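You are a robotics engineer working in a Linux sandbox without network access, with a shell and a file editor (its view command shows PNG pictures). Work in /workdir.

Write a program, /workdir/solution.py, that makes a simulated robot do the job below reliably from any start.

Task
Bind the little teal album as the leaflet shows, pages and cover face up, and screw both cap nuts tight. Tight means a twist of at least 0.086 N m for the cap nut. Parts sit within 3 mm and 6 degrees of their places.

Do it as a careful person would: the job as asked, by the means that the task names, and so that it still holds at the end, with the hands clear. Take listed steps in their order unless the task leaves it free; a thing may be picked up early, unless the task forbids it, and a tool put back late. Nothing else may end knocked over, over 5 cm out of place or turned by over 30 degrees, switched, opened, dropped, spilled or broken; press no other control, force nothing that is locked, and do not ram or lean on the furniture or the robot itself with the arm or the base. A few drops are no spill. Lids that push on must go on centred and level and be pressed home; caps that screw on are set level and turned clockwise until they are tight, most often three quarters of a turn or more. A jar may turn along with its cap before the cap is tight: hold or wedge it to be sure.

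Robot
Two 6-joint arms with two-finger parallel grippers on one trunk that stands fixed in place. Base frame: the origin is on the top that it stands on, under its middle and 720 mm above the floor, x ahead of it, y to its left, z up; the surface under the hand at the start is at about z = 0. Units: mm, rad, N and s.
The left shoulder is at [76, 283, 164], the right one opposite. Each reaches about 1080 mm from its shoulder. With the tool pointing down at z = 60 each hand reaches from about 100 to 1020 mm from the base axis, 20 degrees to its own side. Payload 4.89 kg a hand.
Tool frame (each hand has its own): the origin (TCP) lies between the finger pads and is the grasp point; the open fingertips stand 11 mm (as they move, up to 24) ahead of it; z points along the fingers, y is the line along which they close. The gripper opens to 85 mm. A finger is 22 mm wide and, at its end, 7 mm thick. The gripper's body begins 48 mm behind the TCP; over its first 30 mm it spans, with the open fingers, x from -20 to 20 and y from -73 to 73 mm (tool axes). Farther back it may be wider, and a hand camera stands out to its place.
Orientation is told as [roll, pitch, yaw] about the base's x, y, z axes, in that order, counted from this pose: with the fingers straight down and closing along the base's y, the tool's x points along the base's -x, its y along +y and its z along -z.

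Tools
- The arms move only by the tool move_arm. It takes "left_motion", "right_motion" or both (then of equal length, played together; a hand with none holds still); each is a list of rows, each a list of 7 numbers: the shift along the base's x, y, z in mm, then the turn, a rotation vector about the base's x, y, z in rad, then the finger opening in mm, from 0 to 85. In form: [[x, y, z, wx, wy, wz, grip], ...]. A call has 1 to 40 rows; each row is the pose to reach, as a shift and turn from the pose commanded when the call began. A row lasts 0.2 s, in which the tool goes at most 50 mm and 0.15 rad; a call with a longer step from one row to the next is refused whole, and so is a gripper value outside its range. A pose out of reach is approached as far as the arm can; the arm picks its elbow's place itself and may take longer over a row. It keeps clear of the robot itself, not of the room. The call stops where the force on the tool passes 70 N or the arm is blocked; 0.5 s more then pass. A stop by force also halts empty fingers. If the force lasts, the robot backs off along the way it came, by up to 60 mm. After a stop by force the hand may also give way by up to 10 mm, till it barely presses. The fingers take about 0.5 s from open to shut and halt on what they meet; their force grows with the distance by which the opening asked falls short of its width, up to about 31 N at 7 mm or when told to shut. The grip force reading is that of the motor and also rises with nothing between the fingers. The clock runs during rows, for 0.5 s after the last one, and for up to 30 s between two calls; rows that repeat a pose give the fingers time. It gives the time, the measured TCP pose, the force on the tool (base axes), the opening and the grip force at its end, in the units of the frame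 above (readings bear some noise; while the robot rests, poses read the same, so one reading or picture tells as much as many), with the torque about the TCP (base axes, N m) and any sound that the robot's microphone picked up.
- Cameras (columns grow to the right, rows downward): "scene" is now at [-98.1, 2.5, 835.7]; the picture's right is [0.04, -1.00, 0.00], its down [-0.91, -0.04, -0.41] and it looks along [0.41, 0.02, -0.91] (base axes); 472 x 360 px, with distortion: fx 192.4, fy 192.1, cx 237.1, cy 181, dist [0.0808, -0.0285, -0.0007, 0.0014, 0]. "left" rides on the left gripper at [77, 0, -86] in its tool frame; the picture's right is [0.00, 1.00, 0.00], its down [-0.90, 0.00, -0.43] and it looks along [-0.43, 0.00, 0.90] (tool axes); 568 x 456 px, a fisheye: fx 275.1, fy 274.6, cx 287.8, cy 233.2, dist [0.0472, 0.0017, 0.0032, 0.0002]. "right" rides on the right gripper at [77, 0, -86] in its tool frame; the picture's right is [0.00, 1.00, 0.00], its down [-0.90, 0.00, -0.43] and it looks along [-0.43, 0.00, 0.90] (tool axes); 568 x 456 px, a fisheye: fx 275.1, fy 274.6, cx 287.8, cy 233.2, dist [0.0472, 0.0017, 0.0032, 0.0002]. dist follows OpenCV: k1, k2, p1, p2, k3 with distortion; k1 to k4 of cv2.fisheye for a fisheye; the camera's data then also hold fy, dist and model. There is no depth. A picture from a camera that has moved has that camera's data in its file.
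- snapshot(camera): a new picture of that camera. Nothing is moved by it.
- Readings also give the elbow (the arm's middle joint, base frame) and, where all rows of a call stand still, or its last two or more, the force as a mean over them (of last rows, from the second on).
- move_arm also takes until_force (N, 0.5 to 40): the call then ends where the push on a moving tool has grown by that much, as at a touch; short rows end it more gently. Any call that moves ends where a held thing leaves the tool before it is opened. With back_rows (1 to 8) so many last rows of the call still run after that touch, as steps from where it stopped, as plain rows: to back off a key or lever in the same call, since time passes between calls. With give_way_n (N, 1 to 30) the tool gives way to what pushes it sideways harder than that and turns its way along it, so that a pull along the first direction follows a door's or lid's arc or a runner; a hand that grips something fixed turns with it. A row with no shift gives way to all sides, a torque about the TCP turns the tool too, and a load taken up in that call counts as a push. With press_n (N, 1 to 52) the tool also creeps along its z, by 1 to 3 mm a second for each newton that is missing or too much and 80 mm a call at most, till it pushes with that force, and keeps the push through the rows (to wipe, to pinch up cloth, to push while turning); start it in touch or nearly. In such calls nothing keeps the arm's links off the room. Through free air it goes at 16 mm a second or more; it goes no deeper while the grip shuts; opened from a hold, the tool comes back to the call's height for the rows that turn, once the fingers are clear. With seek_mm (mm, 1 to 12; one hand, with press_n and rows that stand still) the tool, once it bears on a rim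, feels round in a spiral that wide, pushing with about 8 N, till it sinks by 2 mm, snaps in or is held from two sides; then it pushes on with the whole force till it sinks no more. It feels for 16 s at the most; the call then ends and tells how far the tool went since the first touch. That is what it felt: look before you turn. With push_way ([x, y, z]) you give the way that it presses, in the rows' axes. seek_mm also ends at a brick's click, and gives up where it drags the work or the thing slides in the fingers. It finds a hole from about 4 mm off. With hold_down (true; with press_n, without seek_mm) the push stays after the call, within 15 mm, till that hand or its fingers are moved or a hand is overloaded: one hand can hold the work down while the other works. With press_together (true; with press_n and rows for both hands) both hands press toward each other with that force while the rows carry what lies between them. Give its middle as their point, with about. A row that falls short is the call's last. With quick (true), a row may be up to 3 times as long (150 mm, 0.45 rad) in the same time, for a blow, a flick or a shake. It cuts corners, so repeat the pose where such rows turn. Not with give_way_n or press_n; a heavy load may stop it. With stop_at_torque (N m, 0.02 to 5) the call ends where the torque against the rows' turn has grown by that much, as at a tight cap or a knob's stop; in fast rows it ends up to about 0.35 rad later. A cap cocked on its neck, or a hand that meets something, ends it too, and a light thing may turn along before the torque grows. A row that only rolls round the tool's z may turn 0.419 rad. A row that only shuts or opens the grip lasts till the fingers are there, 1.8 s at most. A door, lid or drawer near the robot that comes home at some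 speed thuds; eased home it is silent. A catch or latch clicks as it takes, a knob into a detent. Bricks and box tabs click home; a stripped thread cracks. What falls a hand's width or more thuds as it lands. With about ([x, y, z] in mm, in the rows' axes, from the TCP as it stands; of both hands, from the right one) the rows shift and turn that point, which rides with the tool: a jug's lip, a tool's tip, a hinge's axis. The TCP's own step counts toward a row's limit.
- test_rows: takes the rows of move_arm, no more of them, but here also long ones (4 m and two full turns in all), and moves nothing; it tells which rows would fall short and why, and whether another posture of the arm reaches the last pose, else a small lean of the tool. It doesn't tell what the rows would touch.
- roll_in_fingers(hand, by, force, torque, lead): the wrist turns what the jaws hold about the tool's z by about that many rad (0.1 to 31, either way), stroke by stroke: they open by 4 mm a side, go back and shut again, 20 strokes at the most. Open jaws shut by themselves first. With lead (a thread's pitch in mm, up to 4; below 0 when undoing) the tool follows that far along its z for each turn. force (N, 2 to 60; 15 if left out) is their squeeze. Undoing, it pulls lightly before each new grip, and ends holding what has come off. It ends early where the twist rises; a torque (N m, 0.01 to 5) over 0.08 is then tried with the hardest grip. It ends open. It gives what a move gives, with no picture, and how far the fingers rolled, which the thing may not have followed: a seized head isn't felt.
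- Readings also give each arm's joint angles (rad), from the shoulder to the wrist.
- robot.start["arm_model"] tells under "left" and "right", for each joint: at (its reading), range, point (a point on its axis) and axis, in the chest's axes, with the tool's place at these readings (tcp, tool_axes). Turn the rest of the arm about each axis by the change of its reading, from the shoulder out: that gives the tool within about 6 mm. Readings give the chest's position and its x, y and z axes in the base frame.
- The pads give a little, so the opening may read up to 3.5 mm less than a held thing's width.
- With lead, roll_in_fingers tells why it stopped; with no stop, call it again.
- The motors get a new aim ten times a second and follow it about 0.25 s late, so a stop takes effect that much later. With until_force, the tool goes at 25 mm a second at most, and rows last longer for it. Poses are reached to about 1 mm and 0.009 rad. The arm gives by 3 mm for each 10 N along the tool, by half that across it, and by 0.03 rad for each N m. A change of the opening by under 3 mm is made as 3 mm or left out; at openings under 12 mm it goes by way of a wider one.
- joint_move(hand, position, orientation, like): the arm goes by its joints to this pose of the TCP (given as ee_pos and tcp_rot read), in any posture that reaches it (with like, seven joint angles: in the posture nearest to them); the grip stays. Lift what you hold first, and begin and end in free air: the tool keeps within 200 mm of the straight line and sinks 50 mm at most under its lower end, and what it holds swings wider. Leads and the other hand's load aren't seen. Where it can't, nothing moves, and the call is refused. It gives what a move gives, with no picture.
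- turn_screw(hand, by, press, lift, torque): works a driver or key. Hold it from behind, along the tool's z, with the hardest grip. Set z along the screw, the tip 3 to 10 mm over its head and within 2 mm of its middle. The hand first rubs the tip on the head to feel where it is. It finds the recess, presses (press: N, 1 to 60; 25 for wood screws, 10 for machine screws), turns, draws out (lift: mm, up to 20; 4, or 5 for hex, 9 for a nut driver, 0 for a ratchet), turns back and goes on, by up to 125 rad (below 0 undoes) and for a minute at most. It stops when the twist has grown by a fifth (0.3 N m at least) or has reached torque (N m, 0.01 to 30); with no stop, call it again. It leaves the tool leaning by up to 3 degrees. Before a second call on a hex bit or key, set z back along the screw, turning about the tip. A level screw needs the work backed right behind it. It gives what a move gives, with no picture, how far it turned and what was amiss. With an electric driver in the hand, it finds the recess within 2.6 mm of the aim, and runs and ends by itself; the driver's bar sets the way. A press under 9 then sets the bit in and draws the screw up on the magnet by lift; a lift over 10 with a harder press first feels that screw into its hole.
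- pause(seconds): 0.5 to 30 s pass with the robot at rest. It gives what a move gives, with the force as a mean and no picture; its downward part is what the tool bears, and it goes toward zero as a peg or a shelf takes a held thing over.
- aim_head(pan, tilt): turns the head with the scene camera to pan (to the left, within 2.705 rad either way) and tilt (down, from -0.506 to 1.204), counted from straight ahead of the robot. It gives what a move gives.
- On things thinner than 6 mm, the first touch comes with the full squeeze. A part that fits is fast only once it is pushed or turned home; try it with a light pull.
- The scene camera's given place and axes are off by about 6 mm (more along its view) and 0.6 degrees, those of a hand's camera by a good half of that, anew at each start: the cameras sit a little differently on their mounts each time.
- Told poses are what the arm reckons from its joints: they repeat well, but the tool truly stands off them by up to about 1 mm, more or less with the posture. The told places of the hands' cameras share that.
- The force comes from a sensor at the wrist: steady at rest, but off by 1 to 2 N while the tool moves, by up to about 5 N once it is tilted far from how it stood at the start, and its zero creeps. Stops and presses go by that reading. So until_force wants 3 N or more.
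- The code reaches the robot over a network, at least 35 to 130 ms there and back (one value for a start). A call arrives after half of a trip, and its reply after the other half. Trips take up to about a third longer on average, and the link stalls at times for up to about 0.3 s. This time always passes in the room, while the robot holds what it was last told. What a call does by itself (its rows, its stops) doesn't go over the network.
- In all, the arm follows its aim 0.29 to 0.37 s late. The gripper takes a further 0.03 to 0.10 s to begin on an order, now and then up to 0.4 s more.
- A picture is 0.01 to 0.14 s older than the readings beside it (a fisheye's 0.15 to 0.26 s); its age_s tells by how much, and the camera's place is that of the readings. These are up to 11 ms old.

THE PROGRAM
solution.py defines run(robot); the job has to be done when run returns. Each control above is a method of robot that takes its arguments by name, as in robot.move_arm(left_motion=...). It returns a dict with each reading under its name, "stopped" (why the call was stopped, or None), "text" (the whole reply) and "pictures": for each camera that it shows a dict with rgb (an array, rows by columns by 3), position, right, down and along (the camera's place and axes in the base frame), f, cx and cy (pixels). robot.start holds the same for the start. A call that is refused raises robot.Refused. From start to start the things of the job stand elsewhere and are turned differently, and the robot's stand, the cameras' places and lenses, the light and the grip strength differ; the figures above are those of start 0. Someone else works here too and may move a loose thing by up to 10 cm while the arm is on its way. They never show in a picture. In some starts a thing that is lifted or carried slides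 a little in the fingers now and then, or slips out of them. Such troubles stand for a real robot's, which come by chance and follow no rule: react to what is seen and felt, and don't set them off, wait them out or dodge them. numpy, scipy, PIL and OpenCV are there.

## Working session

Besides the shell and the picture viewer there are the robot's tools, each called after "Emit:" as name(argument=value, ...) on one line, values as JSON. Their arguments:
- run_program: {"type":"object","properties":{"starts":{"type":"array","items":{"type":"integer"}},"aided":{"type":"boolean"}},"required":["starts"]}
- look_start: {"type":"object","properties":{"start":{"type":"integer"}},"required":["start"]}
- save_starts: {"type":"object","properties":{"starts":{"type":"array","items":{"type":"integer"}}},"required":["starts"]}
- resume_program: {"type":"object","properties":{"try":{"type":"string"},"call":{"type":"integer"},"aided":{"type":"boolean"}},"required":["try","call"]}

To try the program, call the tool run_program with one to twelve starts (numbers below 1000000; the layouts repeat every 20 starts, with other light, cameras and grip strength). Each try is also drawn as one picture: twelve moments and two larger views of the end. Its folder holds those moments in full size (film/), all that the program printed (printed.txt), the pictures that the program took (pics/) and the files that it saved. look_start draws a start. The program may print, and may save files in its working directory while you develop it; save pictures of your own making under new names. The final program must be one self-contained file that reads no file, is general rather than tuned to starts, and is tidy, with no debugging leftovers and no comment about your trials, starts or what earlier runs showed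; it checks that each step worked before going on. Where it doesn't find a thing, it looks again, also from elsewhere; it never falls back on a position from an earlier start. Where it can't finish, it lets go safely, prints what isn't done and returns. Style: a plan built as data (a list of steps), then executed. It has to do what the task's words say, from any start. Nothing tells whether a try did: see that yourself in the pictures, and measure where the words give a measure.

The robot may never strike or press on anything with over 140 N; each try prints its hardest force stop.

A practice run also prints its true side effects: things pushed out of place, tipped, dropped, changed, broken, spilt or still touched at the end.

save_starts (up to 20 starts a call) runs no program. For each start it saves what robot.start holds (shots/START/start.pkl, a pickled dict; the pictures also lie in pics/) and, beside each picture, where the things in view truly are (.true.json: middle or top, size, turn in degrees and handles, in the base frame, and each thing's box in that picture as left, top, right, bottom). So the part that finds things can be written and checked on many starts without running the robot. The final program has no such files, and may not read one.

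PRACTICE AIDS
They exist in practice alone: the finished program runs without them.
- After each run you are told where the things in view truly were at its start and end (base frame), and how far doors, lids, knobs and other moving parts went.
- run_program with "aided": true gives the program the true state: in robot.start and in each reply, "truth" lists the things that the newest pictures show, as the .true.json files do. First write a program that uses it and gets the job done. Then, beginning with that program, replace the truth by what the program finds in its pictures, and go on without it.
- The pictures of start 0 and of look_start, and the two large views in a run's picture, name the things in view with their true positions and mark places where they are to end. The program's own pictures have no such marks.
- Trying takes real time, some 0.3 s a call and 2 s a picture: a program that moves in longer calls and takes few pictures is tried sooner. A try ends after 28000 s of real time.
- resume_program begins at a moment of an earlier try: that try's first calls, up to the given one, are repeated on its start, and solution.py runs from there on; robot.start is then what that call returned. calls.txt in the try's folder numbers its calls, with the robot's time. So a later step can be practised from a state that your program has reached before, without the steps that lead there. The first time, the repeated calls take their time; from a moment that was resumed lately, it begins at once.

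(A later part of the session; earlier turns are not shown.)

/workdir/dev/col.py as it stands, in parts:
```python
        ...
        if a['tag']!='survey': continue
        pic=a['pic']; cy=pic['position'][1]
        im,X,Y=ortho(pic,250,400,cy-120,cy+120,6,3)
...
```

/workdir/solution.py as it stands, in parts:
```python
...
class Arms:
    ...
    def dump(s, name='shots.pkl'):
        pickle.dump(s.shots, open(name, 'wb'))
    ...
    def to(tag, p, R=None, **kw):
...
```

```bash
mkdir -p /workdir/src && cd /workdir && cat > src/10_geometry.py <<'E'
"""Bind the teal album: stack its leaves on the two posts and screw the cap nuts tight.

Everything is located with the hand cameras, by fitting the parts' known outlines to the
pictures. Lengths are in mm and angles in rad; a pose is a 4 x 4 matrix in the base frame.
"""
import itertools
from dataclasses import dataclass

import cv2
import numpy as np
from scipy.spatial.transform import Rotation


class Trouble(Exception):
    """A step cannot be finished."""


# ---------------------------------------------------------------- geometry

UP = np.array([0.0, 0.0, 1.0])
FINGERS_DOWN = np.diag([-1.0, 1.0, -1.0])
inverse = np.linalg.inv


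def frame(origin=(0, 0, 0), axes=np.eye(3)):
    pose = np.eye(4)
    pose[:3, :3], pose[:3, 3] = axes, origin
    return pose


def placed(pose, points):
    """Points given in a pose's own axes, in the outer frame."""
    return np.asarray(points, float) @ pose[:3, :3].T + pose[:3, 3]


def turn(vector):
    return Rotation.from_rotvec(vector).as_matrix()


def turn_between(first, second):
    return Rotation.from_matrix(second[:3, :3] @ first[:3, :3].T).as_rotvec()


def shifted(pose, shift):
    return frame(pose[:3, 3] + shift, pose[:3, :3])


def at_height(pose, z):
    return frame((pose[0, 3], pose[1, 3], z), pose[:3, :3])


def level(origin, heading):
    return frame(origin, turn(UP * heading))


def unit(vectors):
    return vectors / (np.linalg.norm(vectors, axis=-1, keepdims=True) + 1e-12)


def wrapped(angle):
    return (angle + np.pi) % (2 * np.pi) - np.pi


def lean_to(direction):
    """The smallest turn that takes the vertical to this direction."""
    return unit(np.cross(UP, direction)) * np.arccos(np.clip(direction[2], -1, 1))


def tilt_of(pose):
    return float(np.arccos(min(1.0, abs(pose[2, 2]))))


def heading_of(pose):
    return float(np.arctan2(pose[1, 0], pose[0, 0]))


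def tool_pose(origin, yaw, lean=(0, 0, 0)):
    return frame(origin, turn(lean) @ turn(UP * yaw) @ FINGERS_DOWN)


def yaw_and_lean(tool):
    lean = lean_to(-tool[:3, 2])
    return heading_of(turn(-lean) @ tool[:3, :3] @ FINGERS_DOWN), lean


def grid(*axes):
    return np.array(list(itertools.product(*axes)), float)


@dataclass
class Box:
    pose: np.ndarray
    half: np.ndarray

    @staticmethod
    def spanning(pose, x, y, z):
        limits = np.array([x, y, z], float)
        return Box(pose @ frame(limits.mean(1)), np.ptp(limits, axis=1) / 2)

    def distance(self, points):
        """Distance of the points from the box, negative inside it."""
        beyond = np.abs(placed(inverse(self.pose), points)) - self.half
        return np.linalg.norm(np.maximum(beyond, 0), axis=-1) + np.minimum(beyond.max(-1), 0)

    def blocks(self, eye, points):
        """Which of the points the box hides from the eye."""
        start = placed(inverse(self.pose), eye)
        rays = placed(inverse(self.pose), points) - start + 1e-9
        first, second = (-self.half - start) / rays, (self.half - start) / rays
        enter, leave = np.minimum(first, second).max(-1), np.maximum(first, second).min(-1)
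        return (enter < leave) & (enter > 0) & (enter < 1)


# ---------------------------------------------------------------- the kit

@dataclass(frozen=True)
class Kind:
    """A part's shape. Its frame lies in the middle of its top face: x along it, y toward
    the spine, z up. Its tint is its colour as seen beside the grey of the board."""
    name: str
    length: float
    width: float
    thickness: float
    tint: tuple
    hole_y: float = None
    relief: float = 0.0


BACK = Kind("back cover", 134, 57, 3, (-0.59, 0.02, -0.03))
FRONT = Kind("front cover", 134, 57, 3, (-0.59, 0.02, -0.03), hole_y=20)
YELLOW = Kind("yellow page", 130, 56, 2, (0.22, -0.90, 0.41), hole_y=20, relief=3)
PINK = Kind("pink page", 130, 56, 2, (0.33, 0.05, 0.50), hole_y=20, relief=3)
CREAM = Kind("cream page", 130, 56, 2, (0.11, -0.16, 0.72), hole_y=20)
SPACER = Kind("spacer strip", 130, 14, 3, (0.25, -0.32, 0.27), hole_y=0)
NUT = Kind("cap nut", 18, 18, 12, (0.32, -1.15, -0.15))

HOLE_X, HOLE_RADIUS = 40.0, 3.1
POST_Y, POST_HEIGHT = 20.0, 24.0
NUT_DOME = 2.0
BOARD_THICKNESS = 6.0


@dataclass(eq=False)
class Part:
    kind: Kind
    pose: np.ndarray
    score: float = 0.0

    @property
    def middle(self):
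        return self.pose[:3, 3]

    def box(self):
        kind = self.kind
        return Box.spanning(self.pose, (-kind.length / 2, kind.length / 2),
                            (-kind.width / 2, kind.width / 2), (-kind.thickness, kind.relief))

    def holes(self):
        return placed(self.pose, grid((-HOLE_X, HOLE_X), [self.kind.hole_y], [0]))


def tip_reach(opening):
    """How far the fingertips stand ahead of the TCP: they swing on an arc."""
    return np.sqrt(53.5 ** 2 - ((opening - 14) / 2) ** 2) - 29.4


E
cat > src/20_vision.py <<'E'
# ---------------------------------------------------------------- pictures

def tint_of(rgb, grey):
    """Redness, blueness and brightness of colours, as logs relative to the board's grey."""
    logs = np.log((np.maximum(rgb, 0) + 4) / (grey + 4))
    return np.stack([logs[..., 0] - logs[..., 1], logs[..., 2] - logs[..., 1], logs.mean(-1)], -1)


def likeness(tints, kind):
    """From 0 to 1: how much these tints look like that kind of part."""
    red, blue, _ = kind.tint
    spread = (0.07 + 0.2 * abs(red), 0.07 + 0.3 * abs(blue),
              {NUT: 1.0, CREAM: 0.22}.get(kind, 0.4))
    return np.exp(-0.5 * (((tints - kind.tint) / spread) ** 2).sum(-1))


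class Eye:
    """A hand camera: where it sits on the tool, as told and in truth, and its colour cast."""

    def __init__(self, mount):
        self.mount = mount
        self.error = np.eye(4)
        self.grey = None


def told_camera(picture):
    axes = np.stack([picture["right"], picture["down"], picture["along"]], 1)
    return frame(picture["position"], Rotation.from_matrix(axes).as_matrix())


class View:
    """One picture from a hand camera."""

    def __init__(self, picture, eye, opening):
        self.rgb = np.asarray(picture["rgb"], np.float32)
        self.told = told_camera(picture)
        self.focal = np.array([picture["f"], picture["fy"]])
        self.centre = np.array([picture["cx"], picture["cy"]])
        self.lens = np.r_[np.asarray(picture["dist"], float)[3::-1], 1.0]
        self.eye, self.opening = eye, opening

    @property
    def camera(self):
        return self.told @ self.eye.error

    @property
    def tool(self):
        return self.told @ inverse(self.eye.mount)

    def project(self, points):
        local = placed(inverse(self.camera), points)
        angle = np.arctan2(np.linalg.norm(local[..., :2], axis=-1), local[..., 2])
        radius = angle * np.polyval(self.lens, angle ** 2)
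        return self.centre + self.focal * unit(local[..., :2]) * radius[..., None]

    def pixels(self, spots):
        spots = np.atleast_2d(np.asarray(spots, np.float32).T).T
        sheet = spots.reshape(-1, spots.shape[-2], 2)
        found = cv2.remap(self.rgb, sheet, None, cv2.INTER_CUBIC, borderMode=cv2.BORDER_REPLICATE)
        return found.reshape(*spots.shape[:-1], 3)

    def colours(self, points):
        return self.pixels(self.project(points))

    def sees(self, points, screens=()):
        """Which points lie in the picture, not hidden by the gripper or the given boxes."""
        spots = self.project(points)
        size = np.array(self.rgb.shape[1::-1])
        seen = ((spots > 4) & (spots < size - 5)).all(-1)
        seen &= np.linalg.norm((spots - self.centre) / self.focal, axis=-1) < 1.08
        for box in [*self.gripper(), *screens]:
            seen &= ~box.blocks(self.camera[:3, 3], points)
        return seen

    def gripper(self):
        tool, gap, tip = self.tool, self.opening / 2, tip_reach(self.opening)
        boxes = [Box.spanning(tool, (-40, 40), (-45, 45), (-120, -50))]
        for side in (-1, 1):
            for x, y, z in ((12.5, (gap - 1.5, gap + 9), (tip - 15, tip + 1.5)),
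                            (12.5, (gap - 1.5, gap + 15), (tip - 42, tip - 15)),
                            (21, (gap - 3, gap + 34), (tip - 62, tip - 36)),
                            (21, (min(gap - 6, 12), 75), (-70, tip - 50))):
                boxes.append(Box.spanning(tool, (-x, x), side * np.array(y), z))
        return boxes

    def plan(self, z, step, reach=260):
        """The picture redrawn from straight above on a level plane: points, colours, seen."""
        offsets = np.arange(-reach, reach + step, step)
        x, y = np.meshgrid(offsets + self.camera[0, 3], offsets + self.camera[1, 3])
        points = np.stack([x, y, np.full_like(x, z)], -1)
        return points, self.colours(points), self.sees(points)


def board_grey(views):
    """The board's colour: the commonest dull colour below the cameras."""
    dull = []
    for view in views:
        _, colours, seen = view.plan(BOARD_THICKNESS, 4, 160)
        colours = colours[seen]
        tints = tint_of(colours, np.full(3, 100.0))
        dull.append(colours[(np.abs(tints[:, 0] + 0.1) < 0.25) & (np.abs(tints[:, 1] - 0.1) < 0.17)])
    dull = np.concatenate(dull)
    return np.median(dull, 0) if len(dull) else np.array([95.0, 104.0, 112.0])


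# ---------------------------------------------------------------- fitting outlines

def flat_outline(kind):
    """Points on the top face's rim and holes, the way out of the face at each, and which
    side (0 to 3) or hole (4, 5) each belongs to."""
    points, outward, groups = [], [], []
    along = np.linspace(-1, 1, 32) * (kind.length / 2 - 3)
    across = np.linspace(-1, 1, 14 if kind.width > 20 else 6) * (kind.width / 2 - 2.5)
    angles = np.arange(12) * np.pi / 6
    ring = np.stack([np.cos(angles), np.sin(angles), 0 * angles], 1)
    for index, side in enumerate((-1, 1)):
        rims = [(grid(along, [side * kind.width / 2], [0]), [0, side, 0], index),
                (grid([side * kind.length / 2], across, [0]), [side, 0, 0], 2 + index)]
        if kind.hole_y is not None:
            rims.append((ring * HOLE_RADIUS + [side * HOLE_X, kind.hole_y, 0], -ring, 4 + index))
        for rim, way, group in rims:
            points.append(rim)
            outward.append(np.broadcast_to(way, rim.shape))
            groups.append(np.full(len(rim), group))
    return np.concatenate(points), np.concatenate(outward), np.concatenate(groups)


def nut_outline(eye):
    """The nut's silhouette from this place (in its own frame): points, way out, way along."""
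    radius, top, bottom = NUT.width / 2, -NUT_DOME, -NUT.thickness
    angles = np.arange(32) * np.pi / 16
    ring = np.stack([np.cos(angles), np.sin(angles), 0 * angles], 1)
    wall_seen = ring @ eye > radius
    points, along = [], []
    for z, face_seen in ((top, eye[2] > top), (bottom, eye[2] < bottom)):
        rim = ring[wall_seen != face_seen]
        points.append(rim * radius + UP * z)
        along.append(np.cross(UP, rim))
    distance = np.hypot(*eye[:2])
    if distance > 4 * radius:
        for side in (-1, 1):
            angle = np.arctan2(eye[1], eye[0]) + side * np.arccos(radius / distance)
            points.append(grid([radius * np.cos(angle)], [radius * np.sin(angle)],
                               np.linspace(bottom + 1.5, top - 1.5, 5)))
            along.append(np.tile(UP, (5, 1)))
    points = np.concatenate(points)
    return points, unit(points - UP * (top + bottom) / 2), np.concatenate(along)


def outline(kind, pose, view):
    if kind is NUT:
        points, outward, along = nut_outline(placed(inverse(pose), view.camera[:3, 3]))
        groups = np.zeros(len(points), int)
    else:
        points, outward, groups = flat_outline(kind)
        along = np.cross(UP, outward)
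    return placed(pose, points), outward @ pose[:3, :3].T, along @ pose[:3, :3].T, groups


def find_edges(view, kind, points, outward, along, reach):
    """Look up to `reach` pixels across each outline point for the place where the part's
    colour ends. Gives those places, the directions looked along and the contrast there."""
    spots = view.project(points)
    tangent = unit(view.project(points + 0.1 * along) - spots)
    normal = tangent[:, ::-1] * [1, -1]
    normal *= np.sign(((view.project(points + 0.1 * outward) - spots) * normal).sum(1))[:, None]
    steps = np.arange(-reach - 3, reach + 3.1, 0.25)
    line = spots[:, None] + steps[:, None] * normal[:, None]
    profile = sum(view.pixels(line + k * tangent[:, None]) for k in (-1, 0, 1)) / 3
    like = likeness(tint_of(profile, view.eye.grey), kind)[:, steps < reach - 2.5]
    own = like >= 0.7 * np.percentile(like, 85)
    if kind is NUT:
        profile = 300 * (profile + 2) / (profile + 2).sum(-1, keepdims=True)
    colour = np.median(profile[:, steps < reach - 2.5][own], 0)
    away = np.linalg.norm(profile - colour, axis=-1)
    middle = np.arange(12, len(steps) - 12)
    score = (away[:, middle + 4] - away[:, middle - 4]) \
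        / (1 + (away[:, middle - 10] / (0.22 * np.linalg.norm(colour))) ** 4) \
        * np.exp(-0.5 * (steps[middle] / (1.2 * reach)) ** 2)
    best, rows = middle[score.argmax(1)], np.arange(len(points))
    near = profile[rows[:, None], best[:, None] + np.arange(-12, 13)]
    away = np.linalg.norm(near - near[:, 1:5].mean(1, keepdims=True), axis=-1)
    rise = away[:, 10:-4] - away[:, 4:-10]
    peak = rise[:, 1:-1].argmax(1) + 1
    before, at, after = rise[rows, peak - 1], rise[rows, peak], rise[rows, peak + 1]
    fraction = np.clip(0.5 * (before - after) / np.minimum(before - 2 * at + after, -1e-6), -1, 1)
    offset = steps[best] + 0.25 * (peak - 5 + fraction)
    return spots + offset[:, None] * normal, normal, np.minimum(at, 2 * score.max(1))


@dataclass
class Fit:
    """An outline laid on pictures. `support` is the share of its visible points that met
    an edge, overall and for each side and hole; `seen` is the share of it in view."""
    pose: np.ndarray
    support: float
    sides: np.ndarray
    seen: float


LOOSE = (6.0, 6.0, 6.0, 0.2, 0.2, 0.2)


def fit_outline(kind, pose, views, reaches=(8, 5, 3, 2), freedom=LOOSE, screens=(), eye=None):
    """Move the pose till the part's outline lies on the edges in all views. `freedom` is how
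    far it may be off, in shift and turn. With `eye`, that camera's mounting is fitted too."""
    stiffness = 1 / np.r_[freedom, [5.0] * 3 + [0.01] * 3 if eye else [1e-6] * 6] ** 2
    travel = np.zeros(12)
    for reach in reaches:
        rows, misses, contrasts, groups, total = [], [], [], [], 0
        for view in views:
            points, outward, along, group = outline(kind, pose, view)
            seen = view.sees(points, screens)
            total = max(total, len(points))
            if seen.sum() < 6:
                continue
            points = points[seen]
            edges, normal, contrast = find_edges(view, kind, points, outward[seen], along[seen], reach)
            spots, camera = view.project(points), view.camera
            slope = np.stack([((view.project(points + 0.05 * axis) - spots) * normal).sum(1) / 0.05
                              for axis in np.eye(3)], 1)
            rows.append(np.hstack([slope, np.cross(points - pose[:3, 3], slope), -slope @ camera[:3, :3],
                                   -np.cross(points - camera[:3, 3], slope) @ camera[:3, :3]]))
            misses.append(((edges - spots) * normal).sum(1))
            contrasts.append(contrast)
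            groups.append(group[seen])
        if not rows:
            return Fit(pose, 0.0, np.zeros(6), 0.0)
        seen = max(map(len, rows)) / total
        rows, misses, contrasts, groups = map(np.concatenate, (rows, misses, contrasts, groups))
        trust, step = np.clip((contrasts - 4) / 16, 0, 1), np.zeros(12)
        for scale in np.geomspace(reach, 0.2 * reach, 8):
            weight = 2 * trust / (1 + ((misses - rows @ step) / scale) ** 2) ** 2
            step = np.linalg.solve((rows.T * weight) @ rows + np.diag(stiffness),
                                   (rows.T * weight) @ misses - stiffness * travel)
        travel += step
        pose = frame(pose[:3, 3] + step[:3], turn(step[3:6]) @ pose[:3, :3])
        if eye:
            eye.error = eye.error @ frame(step[6:9], turn(step[9:]))
    met = (np.abs(misses - rows @ step) < 0.9) & (contrasts > 7)
    sides = np.array([met[groups == k].mean() if (groups == k).sum() > 2 else np.nan for k in range(6)])
    return Fit(pose, float(met.mean()), sides, seen)


E
cat > src/40_hand.py <<'E'
# ---------------------------------------------------------------- the hands

WRIST_OFFSET = 134.0
WRIST_SWEEP = 2.85


class Hand:
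    """One arm with its gripper and camera."""

    def __init__(self, robot, name):
        self.robot, self.name = robot, name
        self.side = 1 if name == "left" else -1
        self.base = np.array(robot.start["arm_model"][name]["point"][0][:2])
        self.reply = robot.start
        self.bias = np.zeros(3)
        self.aim = self.pose
        self.grip = 85.0
        self.eye = Eye(inverse(self.pose) @ told_camera(robot.start["pictures"][name]))
        self.sightings = []

    def reading(self, what):
        return self.reply[f"{self.name}_{what}"]

    @property
    def pose(self):
        axes = Rotation.from_euler("xyz", self.reading("tcp_rot")).as_matrix() @ FINGERS_DOWN
        return frame(self.reading("ee_pos") + self.bias, axes)

    @property
    def opening(self):
        return self.reading("opening")

    def wrist_angle(self, tool):
        """How far the last joint stands from the middle of its range in this pose."""
        x, y = tool[:2, 3] - 140 * tool[:2, 2] - self.base
        pan = np.arctan2(y, x) + self.side * np.arcsin(min(1.0, WRIST_OFFSET / np.hypot(x, y)))
        return wrapped(yaw_and_lean(tool)[0] - pan), pan

    def way(self, start, goal, step, turn_step=0.13):
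        """Poses along the straight line, turning the way that the wrist's range allows."""
        yaws = [sum(self.wrist_angle(pose)) for pose in (start, goal)]
        leans = [yaw_and_lean(pose)[1] for pose in (start, goal)]
        angle = np.hypot(yaws[1] - yaws[0], np.linalg.norm(leans[1] - leans[0]))
        shift = goal[:3, 3] - start[:3, 3]
        count = int(np.ceil(max(np.linalg.norm(shift) / step, angle / turn_step, 0.5)))
        return [tool_pose(start[:3, 3] + t * shift, yaws[0] + t * (yaws[1] - yaws[0]),
                          leans[0] + t * (leans[1] - leans[0])) for t in np.arange(1, count + 1) / count]

    def path(self, goals, step):
        poses = [self.aim]
        for goal in goals:
            poses += self.way(poses[-1], goal, step)
        return poses[1:]

    def rows(self, poses):
        return [[*map(float, pose[:3, 3] - self.aim[:3, 3]), *map(float, turn_between(self.aim, pose)),
                 float(self.grip)] for pose in poses]

    def play(self, poses, **options):
        """Run through the poses. Gives the reason for a stop, or None."""
        while poses:
            count = 1
            while count < min(len(poses), 40) and np.linalg.norm(turn_between(self.aim, poses[count])) < 2.7:
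                count += 1
            self.reply = self.robot.move_arm(**{f"{self.name}_motion": self.rows(poses[:count])}, **options)
            self.aim, poses = poses[count - 1], poses[count:]
            miss = self.pose[:3, 3] - self.aim[:3, 3]
            if self.reply["stopped"] or np.linalg.norm(miss) > 6:
                self.aim = self.pose
                return self.reply["stopped"] or "fell short"
            if not options and np.linalg.norm(miss) < 1.5:
                self.aim = frame(self.aim[:3, 3] + 0.3 * miss,
                                 turn(0.3 * turn_between(self.aim, self.pose)) @ self.aim[:3, :3])
        return None

    def move(self, *goals, grip=None, step=40.0):
        """Move through free air and come to rest."""
        self.grip = self.grip if grip is None else grip
        poses = self.path(goals, step)
        return self.play(poses + poses[-1:] * 2)

    def feel(self, goal, force=3.0, step=1.0):
        """Move slowly toward the goal; True if something was touched on the way."""
        return self.play(self.path([goal], step), until_force=force) is not None

    def set_grip(self, opening):
        self.grip = opening
        self.reply = self.robot.move_arm(**{f"{self.name}_motion": self.rows([self.aim] * 3)})

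    def look(self):
        picture = self.robot.snapshot(camera=self.name)["pictures"][self.name]
        self.sightings.append((shifted(self.pose, -self.bias), told_camera(picture)))
        return View(picture, self.eye, self.opening)

    def reconcile(self):
        """Tie the pose readings to the cameras' told places, which are the steadier of the two."""
        system = np.vstack([np.hstack([tool[:3, :3], np.eye(3)]) for tool, _ in self.sightings])
        gaps = np.concatenate([camera[:3, 3] - tool[:3, 3] for tool, camera in self.sightings])
        found = np.linalg.solve(system.T @ system + np.diag([0, 0, 0, 0.1, 0.1, 1.0]), system.T @ gaps)
        axes = Rotation.from_matrix([tool[:3, :3].T @ camera[:3, :3] for tool, camera in self.sightings])
        self.eye.mount = frame(found[:3], axes.mean().as_matrix())
        self.aim, self.bias = shifted(self.aim, found[3:] - self.bias), found[3:]


E
cat > dev/e6.py <<'E'
import pickle
def run(robot):
    H = {n: Hand(robot, n) for n in ('left', 'right')}
    log = open('log.txt', 'w')
    data = {'left': {}, 'right': {}}
    def park(h): return h.move(at_height(h.aim, 330), tool_pose((400, 540 * h.side, 330), 0))
    for h in H.values(): park(h)
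    for h in H.values():
        h.move(tool_pose((330, 400 * h.side, 330), 0))
        vs = []
        for y in (400, 240, 80):
            s = h.move(tool_pose((335, y * h.side, 225), 0))
            vs.append(h.look())
        data[h.name]['survey'] = vs
        truth = robot.snapshot(camera='scene')['truth']
        b = np.array([t for t in truth if t['name'] == 'back cover' or t['name'] == 'album project board'][0]['centre'])
        if b[2] < 10: b[0] -= 40
        h.move(tool_pose((b[0] - 8, b[1], 60), 0), grip=14)
        h.move(tool_pose((b[0] - 8, b[1], 39), 0))
        h.feel(tool_pose((b[0] - 8, b[1], 28), 0))
        data[h.name]['touch'] = h.pose[2, 3] - tip_reach(h.opening)
        h.move(tool_pose((b[0], b[1], 65), 0)); h.grip = 85
        vs = []
        for z, yaw, ahead in ((60, 0, 25), (60, 1.57, 10), (140, 1.57, 40), (140, 0, 40), (140, -1.57, 40), (60, -1.57, 10)):
            s = h.move(tool_pose((b[0], b[1], z), yaw) @ frame((-ahead, 0, 0)))
            vs.append(h.look())
        data[h.name]['cal'] = vs
        h.reconcile()
        print(h.name, data[h.name]['touch'], h.bias.round(2), h.eye.mount[:3, 3].round(2), file=log)
        h.move(tool_pose((b[0], b[1], 150), 0))
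        if h.name == 'right' and b[0] < 260:
            for p in ((240, -345, 35), (200, -380, 30), (150, -200, 30), (130, 0, 30), (240, 345, 35)):
                for yaw in (1.57, -1.57):
                    g = tool_pose(p, yaw)
                    r = robot.test_rows(right_motion=h.rows([at_height(g, 120), g]))
                    print(p, yaw, {k: v for k, v in r.items() if k not in ('truth', 'pictures')}, file=log)
        park(h)
    data['truth'] = truth
    pickle.dump({'truth': truth, **{n: dict(touch=data[n]['touch'], mount=H[n].eye.mount, **{k: [{**{a: b for a, b in v.__dict__.items() if a != 'eye'}, 'rgb': v.rgb.astype(np.uint8)} for v in data[n][k]] for k in ('survey', 'cal')}) for n in H}}, open('data.pkl', 'wb'))
    log.close()
E
cat src/10_geometry.py src/20_vision.py src/40_hand.py dev/e6.py > solution.py
```

```text
(no output)
```

Emit:
run_program(starts=[0], aided=true)

```text
start 0: the program ran to its end; ended at 88 s after 64 calls; force stops 0; side effects: none; picture: runs/010_start0/film.png
truly, at the start (base frame, mm): yellow album page middle [367.0, -147.0, 18.0], turned -105.0 degrees; spacer strip middle [183.0, 208.0, 8.0], turned -17.0 degrees; pink album page middle [277.0, 348.0, 15.0], turned -122.0 degrees; spacer strip middle [264.0, -298.0, 21.0], turned 171.0 degrees; cream album page middle [339.0, 183.0, 15.0], turned 139.0 degrees; front cover middle [240.0, -345.0, 18.0], turned -88.0 degrees; cap nut middle [398.0, -250.0, 12.0], turned 81.0 degrees; cap nut middle [252.0, -133.0, 12.0], turned -104.0 degrees; album leaflet middle [520.0, -15.0, 133.0], turned -90.0 degrees; quilt square middle [768.0, -332.0, 160.0], its own corners [[923.0, -160.0, 160.0], [619.0, -178.0, 163.0], [624.0, -484.0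, 161.0], [927.0, -468.0, 167.0]], 100% lying open; ironing board middle [770.0, -300.0, -281.0], turned -90.0 degrees; iron heat dial middle [770.0, 95.0, 238.0], turned to 0.0 degrees (shut 0.0, open 270.0); iron middle [770.0, 110.0, 235.0], turned -90.0 degrees; album project board middle [290.0, -15.0, 8.0], turned -90.0 degrees; back cover middle [250.0, -15.0, 20.0], turned -90.0 degrees
truly, at the end (base frame, mm): yellow album page middle [367.0, -147.0, 18.0], turned -105.0 degrees; spacer strip middle [183.0, 208.0, 8.0], turned -17.0 degrees; pink album page middle [277.0, 348.0, 15.0], turned -122.0 degrees; spacer strip middle [264.0, -298.0, 21.0], turned 171.0 degrees; cream album page middle [339.0, 183.0, 15.0], turned 139.0 degrees; front cover middle [240.0, -345.0, 18.0], turned -88.0 degrees; cap nut middle [398.0, -250.0, 12.0], turned 81.0 degrees; cap nut middle [252.0, -133.0, 12.0], turned -104.0 degrees
truly, parts that move: iron heat dial turns from 0 (shut) to 270 (open) degrees: 0 at the start, 0 to 0 on the way, 0 at the end
```

```bash
cd /workdir; cut -c1-900 runs/010_start0/log.txt
```

```text
left 9.299999999999997 [0.03 0.67 0.  ] [ 7.687e+01  1.000e-02 -8.608e+01]
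right 9.300584115338225 [-0.34  0.06  0.  ] [ 7.682e+01 -2.000e-02 -8.600e+01]
(240, -345, 35) 1.57 {'stopped': None, 'text': "right hand would fall short: row 1, 2 (row 1: the arm would meet the robot's body; short by 35.0 mm and 0.157 rad; no clear posture reaches the last pose from here; it does with the tool turned by [-0.192, -0.192, 0.0] rad about the base axes)", 'right hand would fall short': "row 1, 2 (row 1: the arm would meet the robot's body; short by 35.0 mm and 0.157 rad; no clear posture reaches the last pose from here; it does with the tool turned by [-0.192, -0.192, 0.0] rad about the base axes)"}
(240, -345, 35) -1.57 {'stopped': None, 'text': "right hand would fall short: row 1, 2 (row 1: the arm would meet the robot's body; short by 34.0 mm and 0.157 rad; no clear posture reaches the last pose from here; it does with the tool turned by [0.0, 0.262, 0.0] rad about the base axes)", 'right hand would fall short': "row 1, 2 (row 1: the arm would meet the robot's body; short by 34.0 mm and 0.157 rad; no clear posture reaches the last pose from here; it does with the tool turned by [0.0, 0.262, 0.0] rad about the base axes)"}
(200, -380, 30) 1.57 {'stopped': None, 'text': "right hand would fall short: row 1, 2 (row 1: the arm would meet the robot's body; short by 101.0 mm and 0.419 rad; no clear posture reaches the last pose from here; it does with the tool turned by [-0.367, 0.367, 0.0] rad about the base axes)", 'right hand would fall short': "row 1, 2 (row 1: the arm would meet the robot's body; short by 101.0 mm and 0.419 rad; no clear posture reaches the last pose from here; it does with the tool turned by [-0.367, 0.367, 0.0] rad about the base axes)"}
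(200, -380, 30) -1.57 {'stopped': None, 'text': "right hand would fall short: row 1, 2 (row 1: the arm would meet the robot's body; short by 102.0 mm and 0.436 rad; no clear posture reaches the last pose from here; it does with the tool turned by [0.0, 0.524, 0.0] rad about the base axes)", 'right hand would fall short': "row 1, 2 (row 1: the arm would meet the robot's body; short by 102.0 mm and 0.436 rad; no clear posture reaches the last pose from here; it does with the tool turned by [0.0, 0.524, 0.0] rad about the base axes)"}
(150, -200, 30) 1.57 {'stopped': None, 'text': "right hand would fall short: row 2 (row 2: the arm would meet the robot's body; short by 11.0 mm and 0.0 rad; no clear posture reaches the last pose from here; it does with the tool turned by [0.0, -0.262, 0.0] rad about the base axes)", 'right hand would fall short': "row 2 (row 2: the arm would meet the robot's body; short by 11.0 mm and 0.0 rad; no clear posture reaches the last pose from here; it does with the tool turned by [0.0, -0.262, 0.0] rad about the base axes)"}
(150, -200, 30) -1.57 {'stopped': None, 'text': "right hand would fall short: row 2 (row 2: the arm would meet the robot's body; short by 10.0 mm and 0.0 rad; no clear posture reaches the last pose from here; it does with the tool turned by [0.0, 0.262, 0.0] rad about the base axes)", 'right hand would fall short': "row 2 (row 2: the arm would meet the robot's body; short by 10.0 mm and 0.0 rad; no clear posture reaches the last pose from here; it does with the tool turned by [0.0, 0.262, 0.0] rad about the base axes)"}
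(130, 0, 30) 1.57 {'stopped': None, 'text': 'every row is in reach', 'every row is in reach': ''}
(130, 0, 30) -1.57 {'stopped': None, 'text': 'every row is in reach', 'every row is in reach': ''}
(240, 345, 35) 1.57 {'stopped': None, 'text': 'right hand would fall short: row 1, 2 (row 1: the arm would meet the other arm; short by 159.0 mm and 0.698 rad; no clear posture reaches the last pose from here)', 'right hand would fall short': 'row 1, 2 (row 1: the arm would meet the other arm; short by 159.0 mm and 0.698 rad; no clear posture reaches the last pose from here)'}
(240, 345, 35) -1.57 {'stopped': None, 'text': 'right hand would fall short: row 1, 2 (row 1: the arm would meet the other arm; short by 186.0 mm and 0.803 rad; no clear posture reaches the last pose from here)', 'right hand would fall short': 'row 1, 2 (row 1: the arm would meet the other arm; short by 186.0 mm and 0.803 rad; no clear posture reaches the last pose from here)'}
```

```bash
cd /workdir && ls -la . src dev runs && cat src/10_geometry.py
```

```text
.:
total 60
drwxr-xr-x  8 agent agent  4096 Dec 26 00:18 .
drwxr-xr-x 22 root  root   4096 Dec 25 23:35 ..
drwxr-xr-x  2 agent agent  4096 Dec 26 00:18 dev
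-rw-r--r--  1 agent agent   610 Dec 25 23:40 lay.py
drwxr-xr-x  2 agent agent  4096 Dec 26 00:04 pics
drwxr-xr-x 29 agent agent  4096 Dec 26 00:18 runs
drwxr-xr-x 22 agent agent  4096 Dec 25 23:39 shots
-rw-r--r--  1 agent agent 23481 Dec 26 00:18 solution.py
drwxr-xr-x  2 agent agent  4096 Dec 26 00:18 src
drwxr-xr-x  3 agent agent  4096 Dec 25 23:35 start0

dev:
total 60
drwxr-xr-x 2 agent agent 4096 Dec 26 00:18 .
drwxr-xr-x 8 agent agent 4096 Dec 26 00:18 ..
-rw-r--r-- 1 agent agent 1487 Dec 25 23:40 base.py
-rw-r--r-- 1 agent agent  176 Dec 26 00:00 cal6.npy
-rw-r--r-- 1 agent agent 1679 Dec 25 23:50 cam.py
-rw-r--r-- 1 agent agent 1955 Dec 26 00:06 col.py
-rw-r--r-- 1 agent agent  858 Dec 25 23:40 e1.py
-rw-r--r-- 1 agent agent  587 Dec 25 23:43 e2.py
-rw-r--r-- 1 agent agent 1411 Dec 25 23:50 e3.py
-rw-r--r-- 1 agent agent 1420 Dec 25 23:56 e4.py
-rw-r--r-- 1 agent agent 1126 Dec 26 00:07 e5.py
-rw-r--r-- 1 agent agent 2252 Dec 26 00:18 e6.py
-rw-r--r-- 1 agent agent 3512 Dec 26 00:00 geo.py
-rw-r--r-- 1 agent agent  620 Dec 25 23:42 mont.py
-rw-r--r-- 1 agent agent  609 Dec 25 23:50 mos.py

runs:
total 116
drwxr-xr-x 29 agent agent 4096 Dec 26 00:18 .
drwxr-xr-x  8 agent agent 4096 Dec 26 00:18 ..
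drwxr-xr-x  3 agent agent 4096 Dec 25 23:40 002_start1
drwxr-xr-x  4 agent agent 4096 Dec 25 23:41 003_start0
drwxr-xr-x  4 agent agent 4096 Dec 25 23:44 004_start0
drwxr-xr-x  4 agent agent 4096 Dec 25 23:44 004_start1
drwxr-xr-x  4 agent agent 4096 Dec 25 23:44 004_start2
drwxr-xr-x  4 agent agent 4096 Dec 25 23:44 004_start3
drwxr-xr-x  4 agent agent 4096 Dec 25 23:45 004_start4
drwxr-xr-x  4 agent agent 4096 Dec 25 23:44 004_start5
drwxr-xr-x  4 agent agent 4096 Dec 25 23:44 004_start6
drwxr-xr-x  4 agent agent 4096 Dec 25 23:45 004_start7
drwxr-xr-x  4 agent agent 4096 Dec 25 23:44 004_start8
drwxr-xr-x  4 agent agent 4096 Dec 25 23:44 004_start9
drwxr-xr-x  4 agent agent 4096 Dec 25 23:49 005_start10
drwxr-xr-x  4 agent agent 4096 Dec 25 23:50 005_start11
drwxr-xr-x  4 agent agent 4096 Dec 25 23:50 005_start12
drwxr-xr-x  4 agent agent 4096 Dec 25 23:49 005_start13
drwxr-xr-x  4 agent agent 4096 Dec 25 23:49 005_start14
drwxr-xr-x  4 agent agent 4096 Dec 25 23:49 005_start15
drwxr-xr-x  4 agent agent 4096 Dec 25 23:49 005_start16
drwxr-xr-x  4 agent agent 4096 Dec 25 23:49 005_start17
drwxr-xr-x  4 agent agent 4096 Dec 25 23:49 005_start18
drwxr-xr-x  4 agent agent 4096 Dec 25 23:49 005_start19
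drwxr-xr-x  4 agent agent 4096 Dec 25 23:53 006_start6
drwxr-xr-x  4 agent agent 4096 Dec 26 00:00 007_start6
drwxr-xr-x  4 agent agent 4096 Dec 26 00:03 008_start6
drwxr-xr-x  4 agent agent 4096 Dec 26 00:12 009_start6
drwxr-xr-x  4 agent agent 4096 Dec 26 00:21 010_start0

src:
total 36
drwxr-xr-x 2 agent agent  4096 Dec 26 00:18 .
drwxr-xr-x 8 agent agent  4096 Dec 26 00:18 ..
-rw-r--r-- 1 agent agent  4814 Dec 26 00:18 10_geometry.py
-rw-r--r-- 1 agent agent 11609 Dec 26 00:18 20_vision.py
-rw-r--r-- 1 agent agent  4806 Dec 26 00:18 40_hand.py
"""Bind the teal album: stack its leaves on the two posts and screw the cap nuts tight.

Everything is located with the hand cameras, by fitting the parts' known outlines to the
pictures. Lengths are in mm and angles in rad; a pose is a 4 x 4 matrix in the base frame.
"""
import itertools
from dataclasses import dataclass

import cv2
import numpy as np
from scipy.spatial.transform import Rotation


class Trouble(Exception):
    """A step cannot be finished."""


# ---------------------------------------------------------------- geometry

UP = np.array([0.0, 0.0, 1.0])
FINGERS_DOWN = np.diag([-1.0, 1.0, -1.0])
inverse = np.linalg.inv


def frame(origin=(0, 0, 0), axes=np.eye(3)):
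    pose = np.eye(4)
    pose[:3, :3], pose[:3, 3] = axes, origin
    return pose


def placed(pose, points):
    """Points given in a pose's own axes, in the outer frame."""
    return np.asarray(points, float) @ pose[:3, :3].T + pose[:3, 3]


def turn(vector):
    return Rotation.from_rotvec(vector).as_matrix()


def turn_between(first, second):
    return Rotation.from_matrix(second[:3, :3] @ first[:3, :3].T).as_rotvec()


def shifted(pose, shift):
    return frame(pose[:3, 3] + shift, pose[:3, :3])


def at_height(pose, z):
    return frame((pose[0, 3], pose[1, 3], z), pose[:3, :3])


def level(origin, heading):
    return frame(origin, turn(UP * heading))


def unit(vectors):
    return vectors / (np.linalg.norm(vectors, axis=-1, keepdims=True) + 1e-12)


def wrapped(angle):
    return (angle + np.pi) % (2 * np.pi) - np.pi


def lean_to(direction):
    """The smallest turn that takes the vertical to this direction."""
    return unit(np.cross(UP, direction)) * np.arccos(np.clip(direction[2], -1, 1))


def tilt_of(pose):
    return float(np.arccos(min(1.0, abs(pose[2, 2]))))


def heading_of(pose):
    return float(np.arctan2(pose[1, 0], pose[0, 0]))


def tool_pose(origin, yaw, lean=(0, 0, 0)):
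    return frame(origin, turn(lean) @ turn(UP * yaw) @ FINGERS_DOWN)


def yaw_and_lean(tool):
    lean = lean_to(-tool[:3, 2])
    return heading_of(turn(-lean) @ tool[:3, :3] @ FINGERS_DOWN), lean


def grid(*axes):
    return np.array(list(itertools.product(*axes)), float)


@dataclass
class Box:
    pose: np.ndarray
    half: np.ndarray

    @staticmethod
    def spanning(pose, x, y, z):
        limits = np.array([x, y, z], float)
        return Box(pose @ frame(limits.mean(1)), np.ptp(limits, axis=1) / 2)

    def distance(self, points):
        """Distance of the points from the box, negative inside it."""
        beyond = np.abs(placed(inverse(self.pose), points)) - self.half
        return np.linalg.norm(np.maximum(beyond, 0), axis=-1) + np.minimum(beyond.max(-1), 0)

    def blocks(self, eye, points):
        """Which of the points the box hides from the eye."""
        start = placed(inverse(self.pose), eye)
        rays = placed(inverse(self.pose), points) - start + 1e-9
        first, second = (-self.half - start) / rays, (self.half - start) / rays
        enter, leave = np.minimum(first, second).max(-1), np.maximum(first, second).min(-1)
        return (enter < leave) & (enter > 0) & (enter < 1)


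# ---------------------------------------------------------------- the kit

@dataclass(frozen=True)
class Kind:
    """A part's shape. Its frame lies in the middle of its top face: x along it, y toward
    the spine, z up. Its tint is its colour as seen beside the grey of the board."""
    name: str
    length: float
    width: float
    thickness: float
    tint: tuple
    hole_y: float = None
    relief: float = 0.0


BACK = Kind("back cover", 134, 57, 3, (-0.59, 0.02, -0.03))
FRONT = Kind("front cover", 134, 57, 3, (-0.59, 0.02, -0.03), hole_y=20)
YELLOW = Kind("yellow page", 130, 56, 2, (0.22, -0.90, 0.41), hole_y=20, relief=3)
PINK = Kind("pink page", 130, 56, 2, (0.33, 0.05, 0.50), hole_y=20, relief=3)
CREAM = Kind("cream page", 130, 56, 2, (0.11, -0.16, 0.72), hole_y=20)
SPACER = Kind("spacer strip", 130, 14, 3, (0.25, -0.32, 0.27), hole_y=0)
NUT = Kind("cap nut", 18, 18, 12, (0.32, -1.15, -0.15))

HOLE_X, HOLE_RADIUS = 40.0, 3.1
POST_Y, POST_HEIGHT = 20.0, 24.0
NUT_DOME = 2.0
BOARD_THICKNESS = 6.0


@dataclass(eq=False)
class Part:
    kind: Kind
    pose: np.ndarray
    score: float = 0.0

    @property
    def middle(self):
        return self.pose[:3, 3]

    def box(self):
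        kind = self.kind
        return Box.spanning(self.pose, (-kind.length / 2, kind.length / 2),
                            (-kind.width / 2, kind.width / 2), (-kind.thickness, kind.relief))

    def holes(self):
        return placed(self.pose, grid((-HOLE_X, HOLE_X), [self.kind.hole_y], [0]))


def tip_reach(opening):
    """How far the fingertips stand ahead of the TCP: they swing on an arc."""
    return np.sqrt(53.5 ** 2 - ((opening - 14) / 2) ** 2) - 29.4
```

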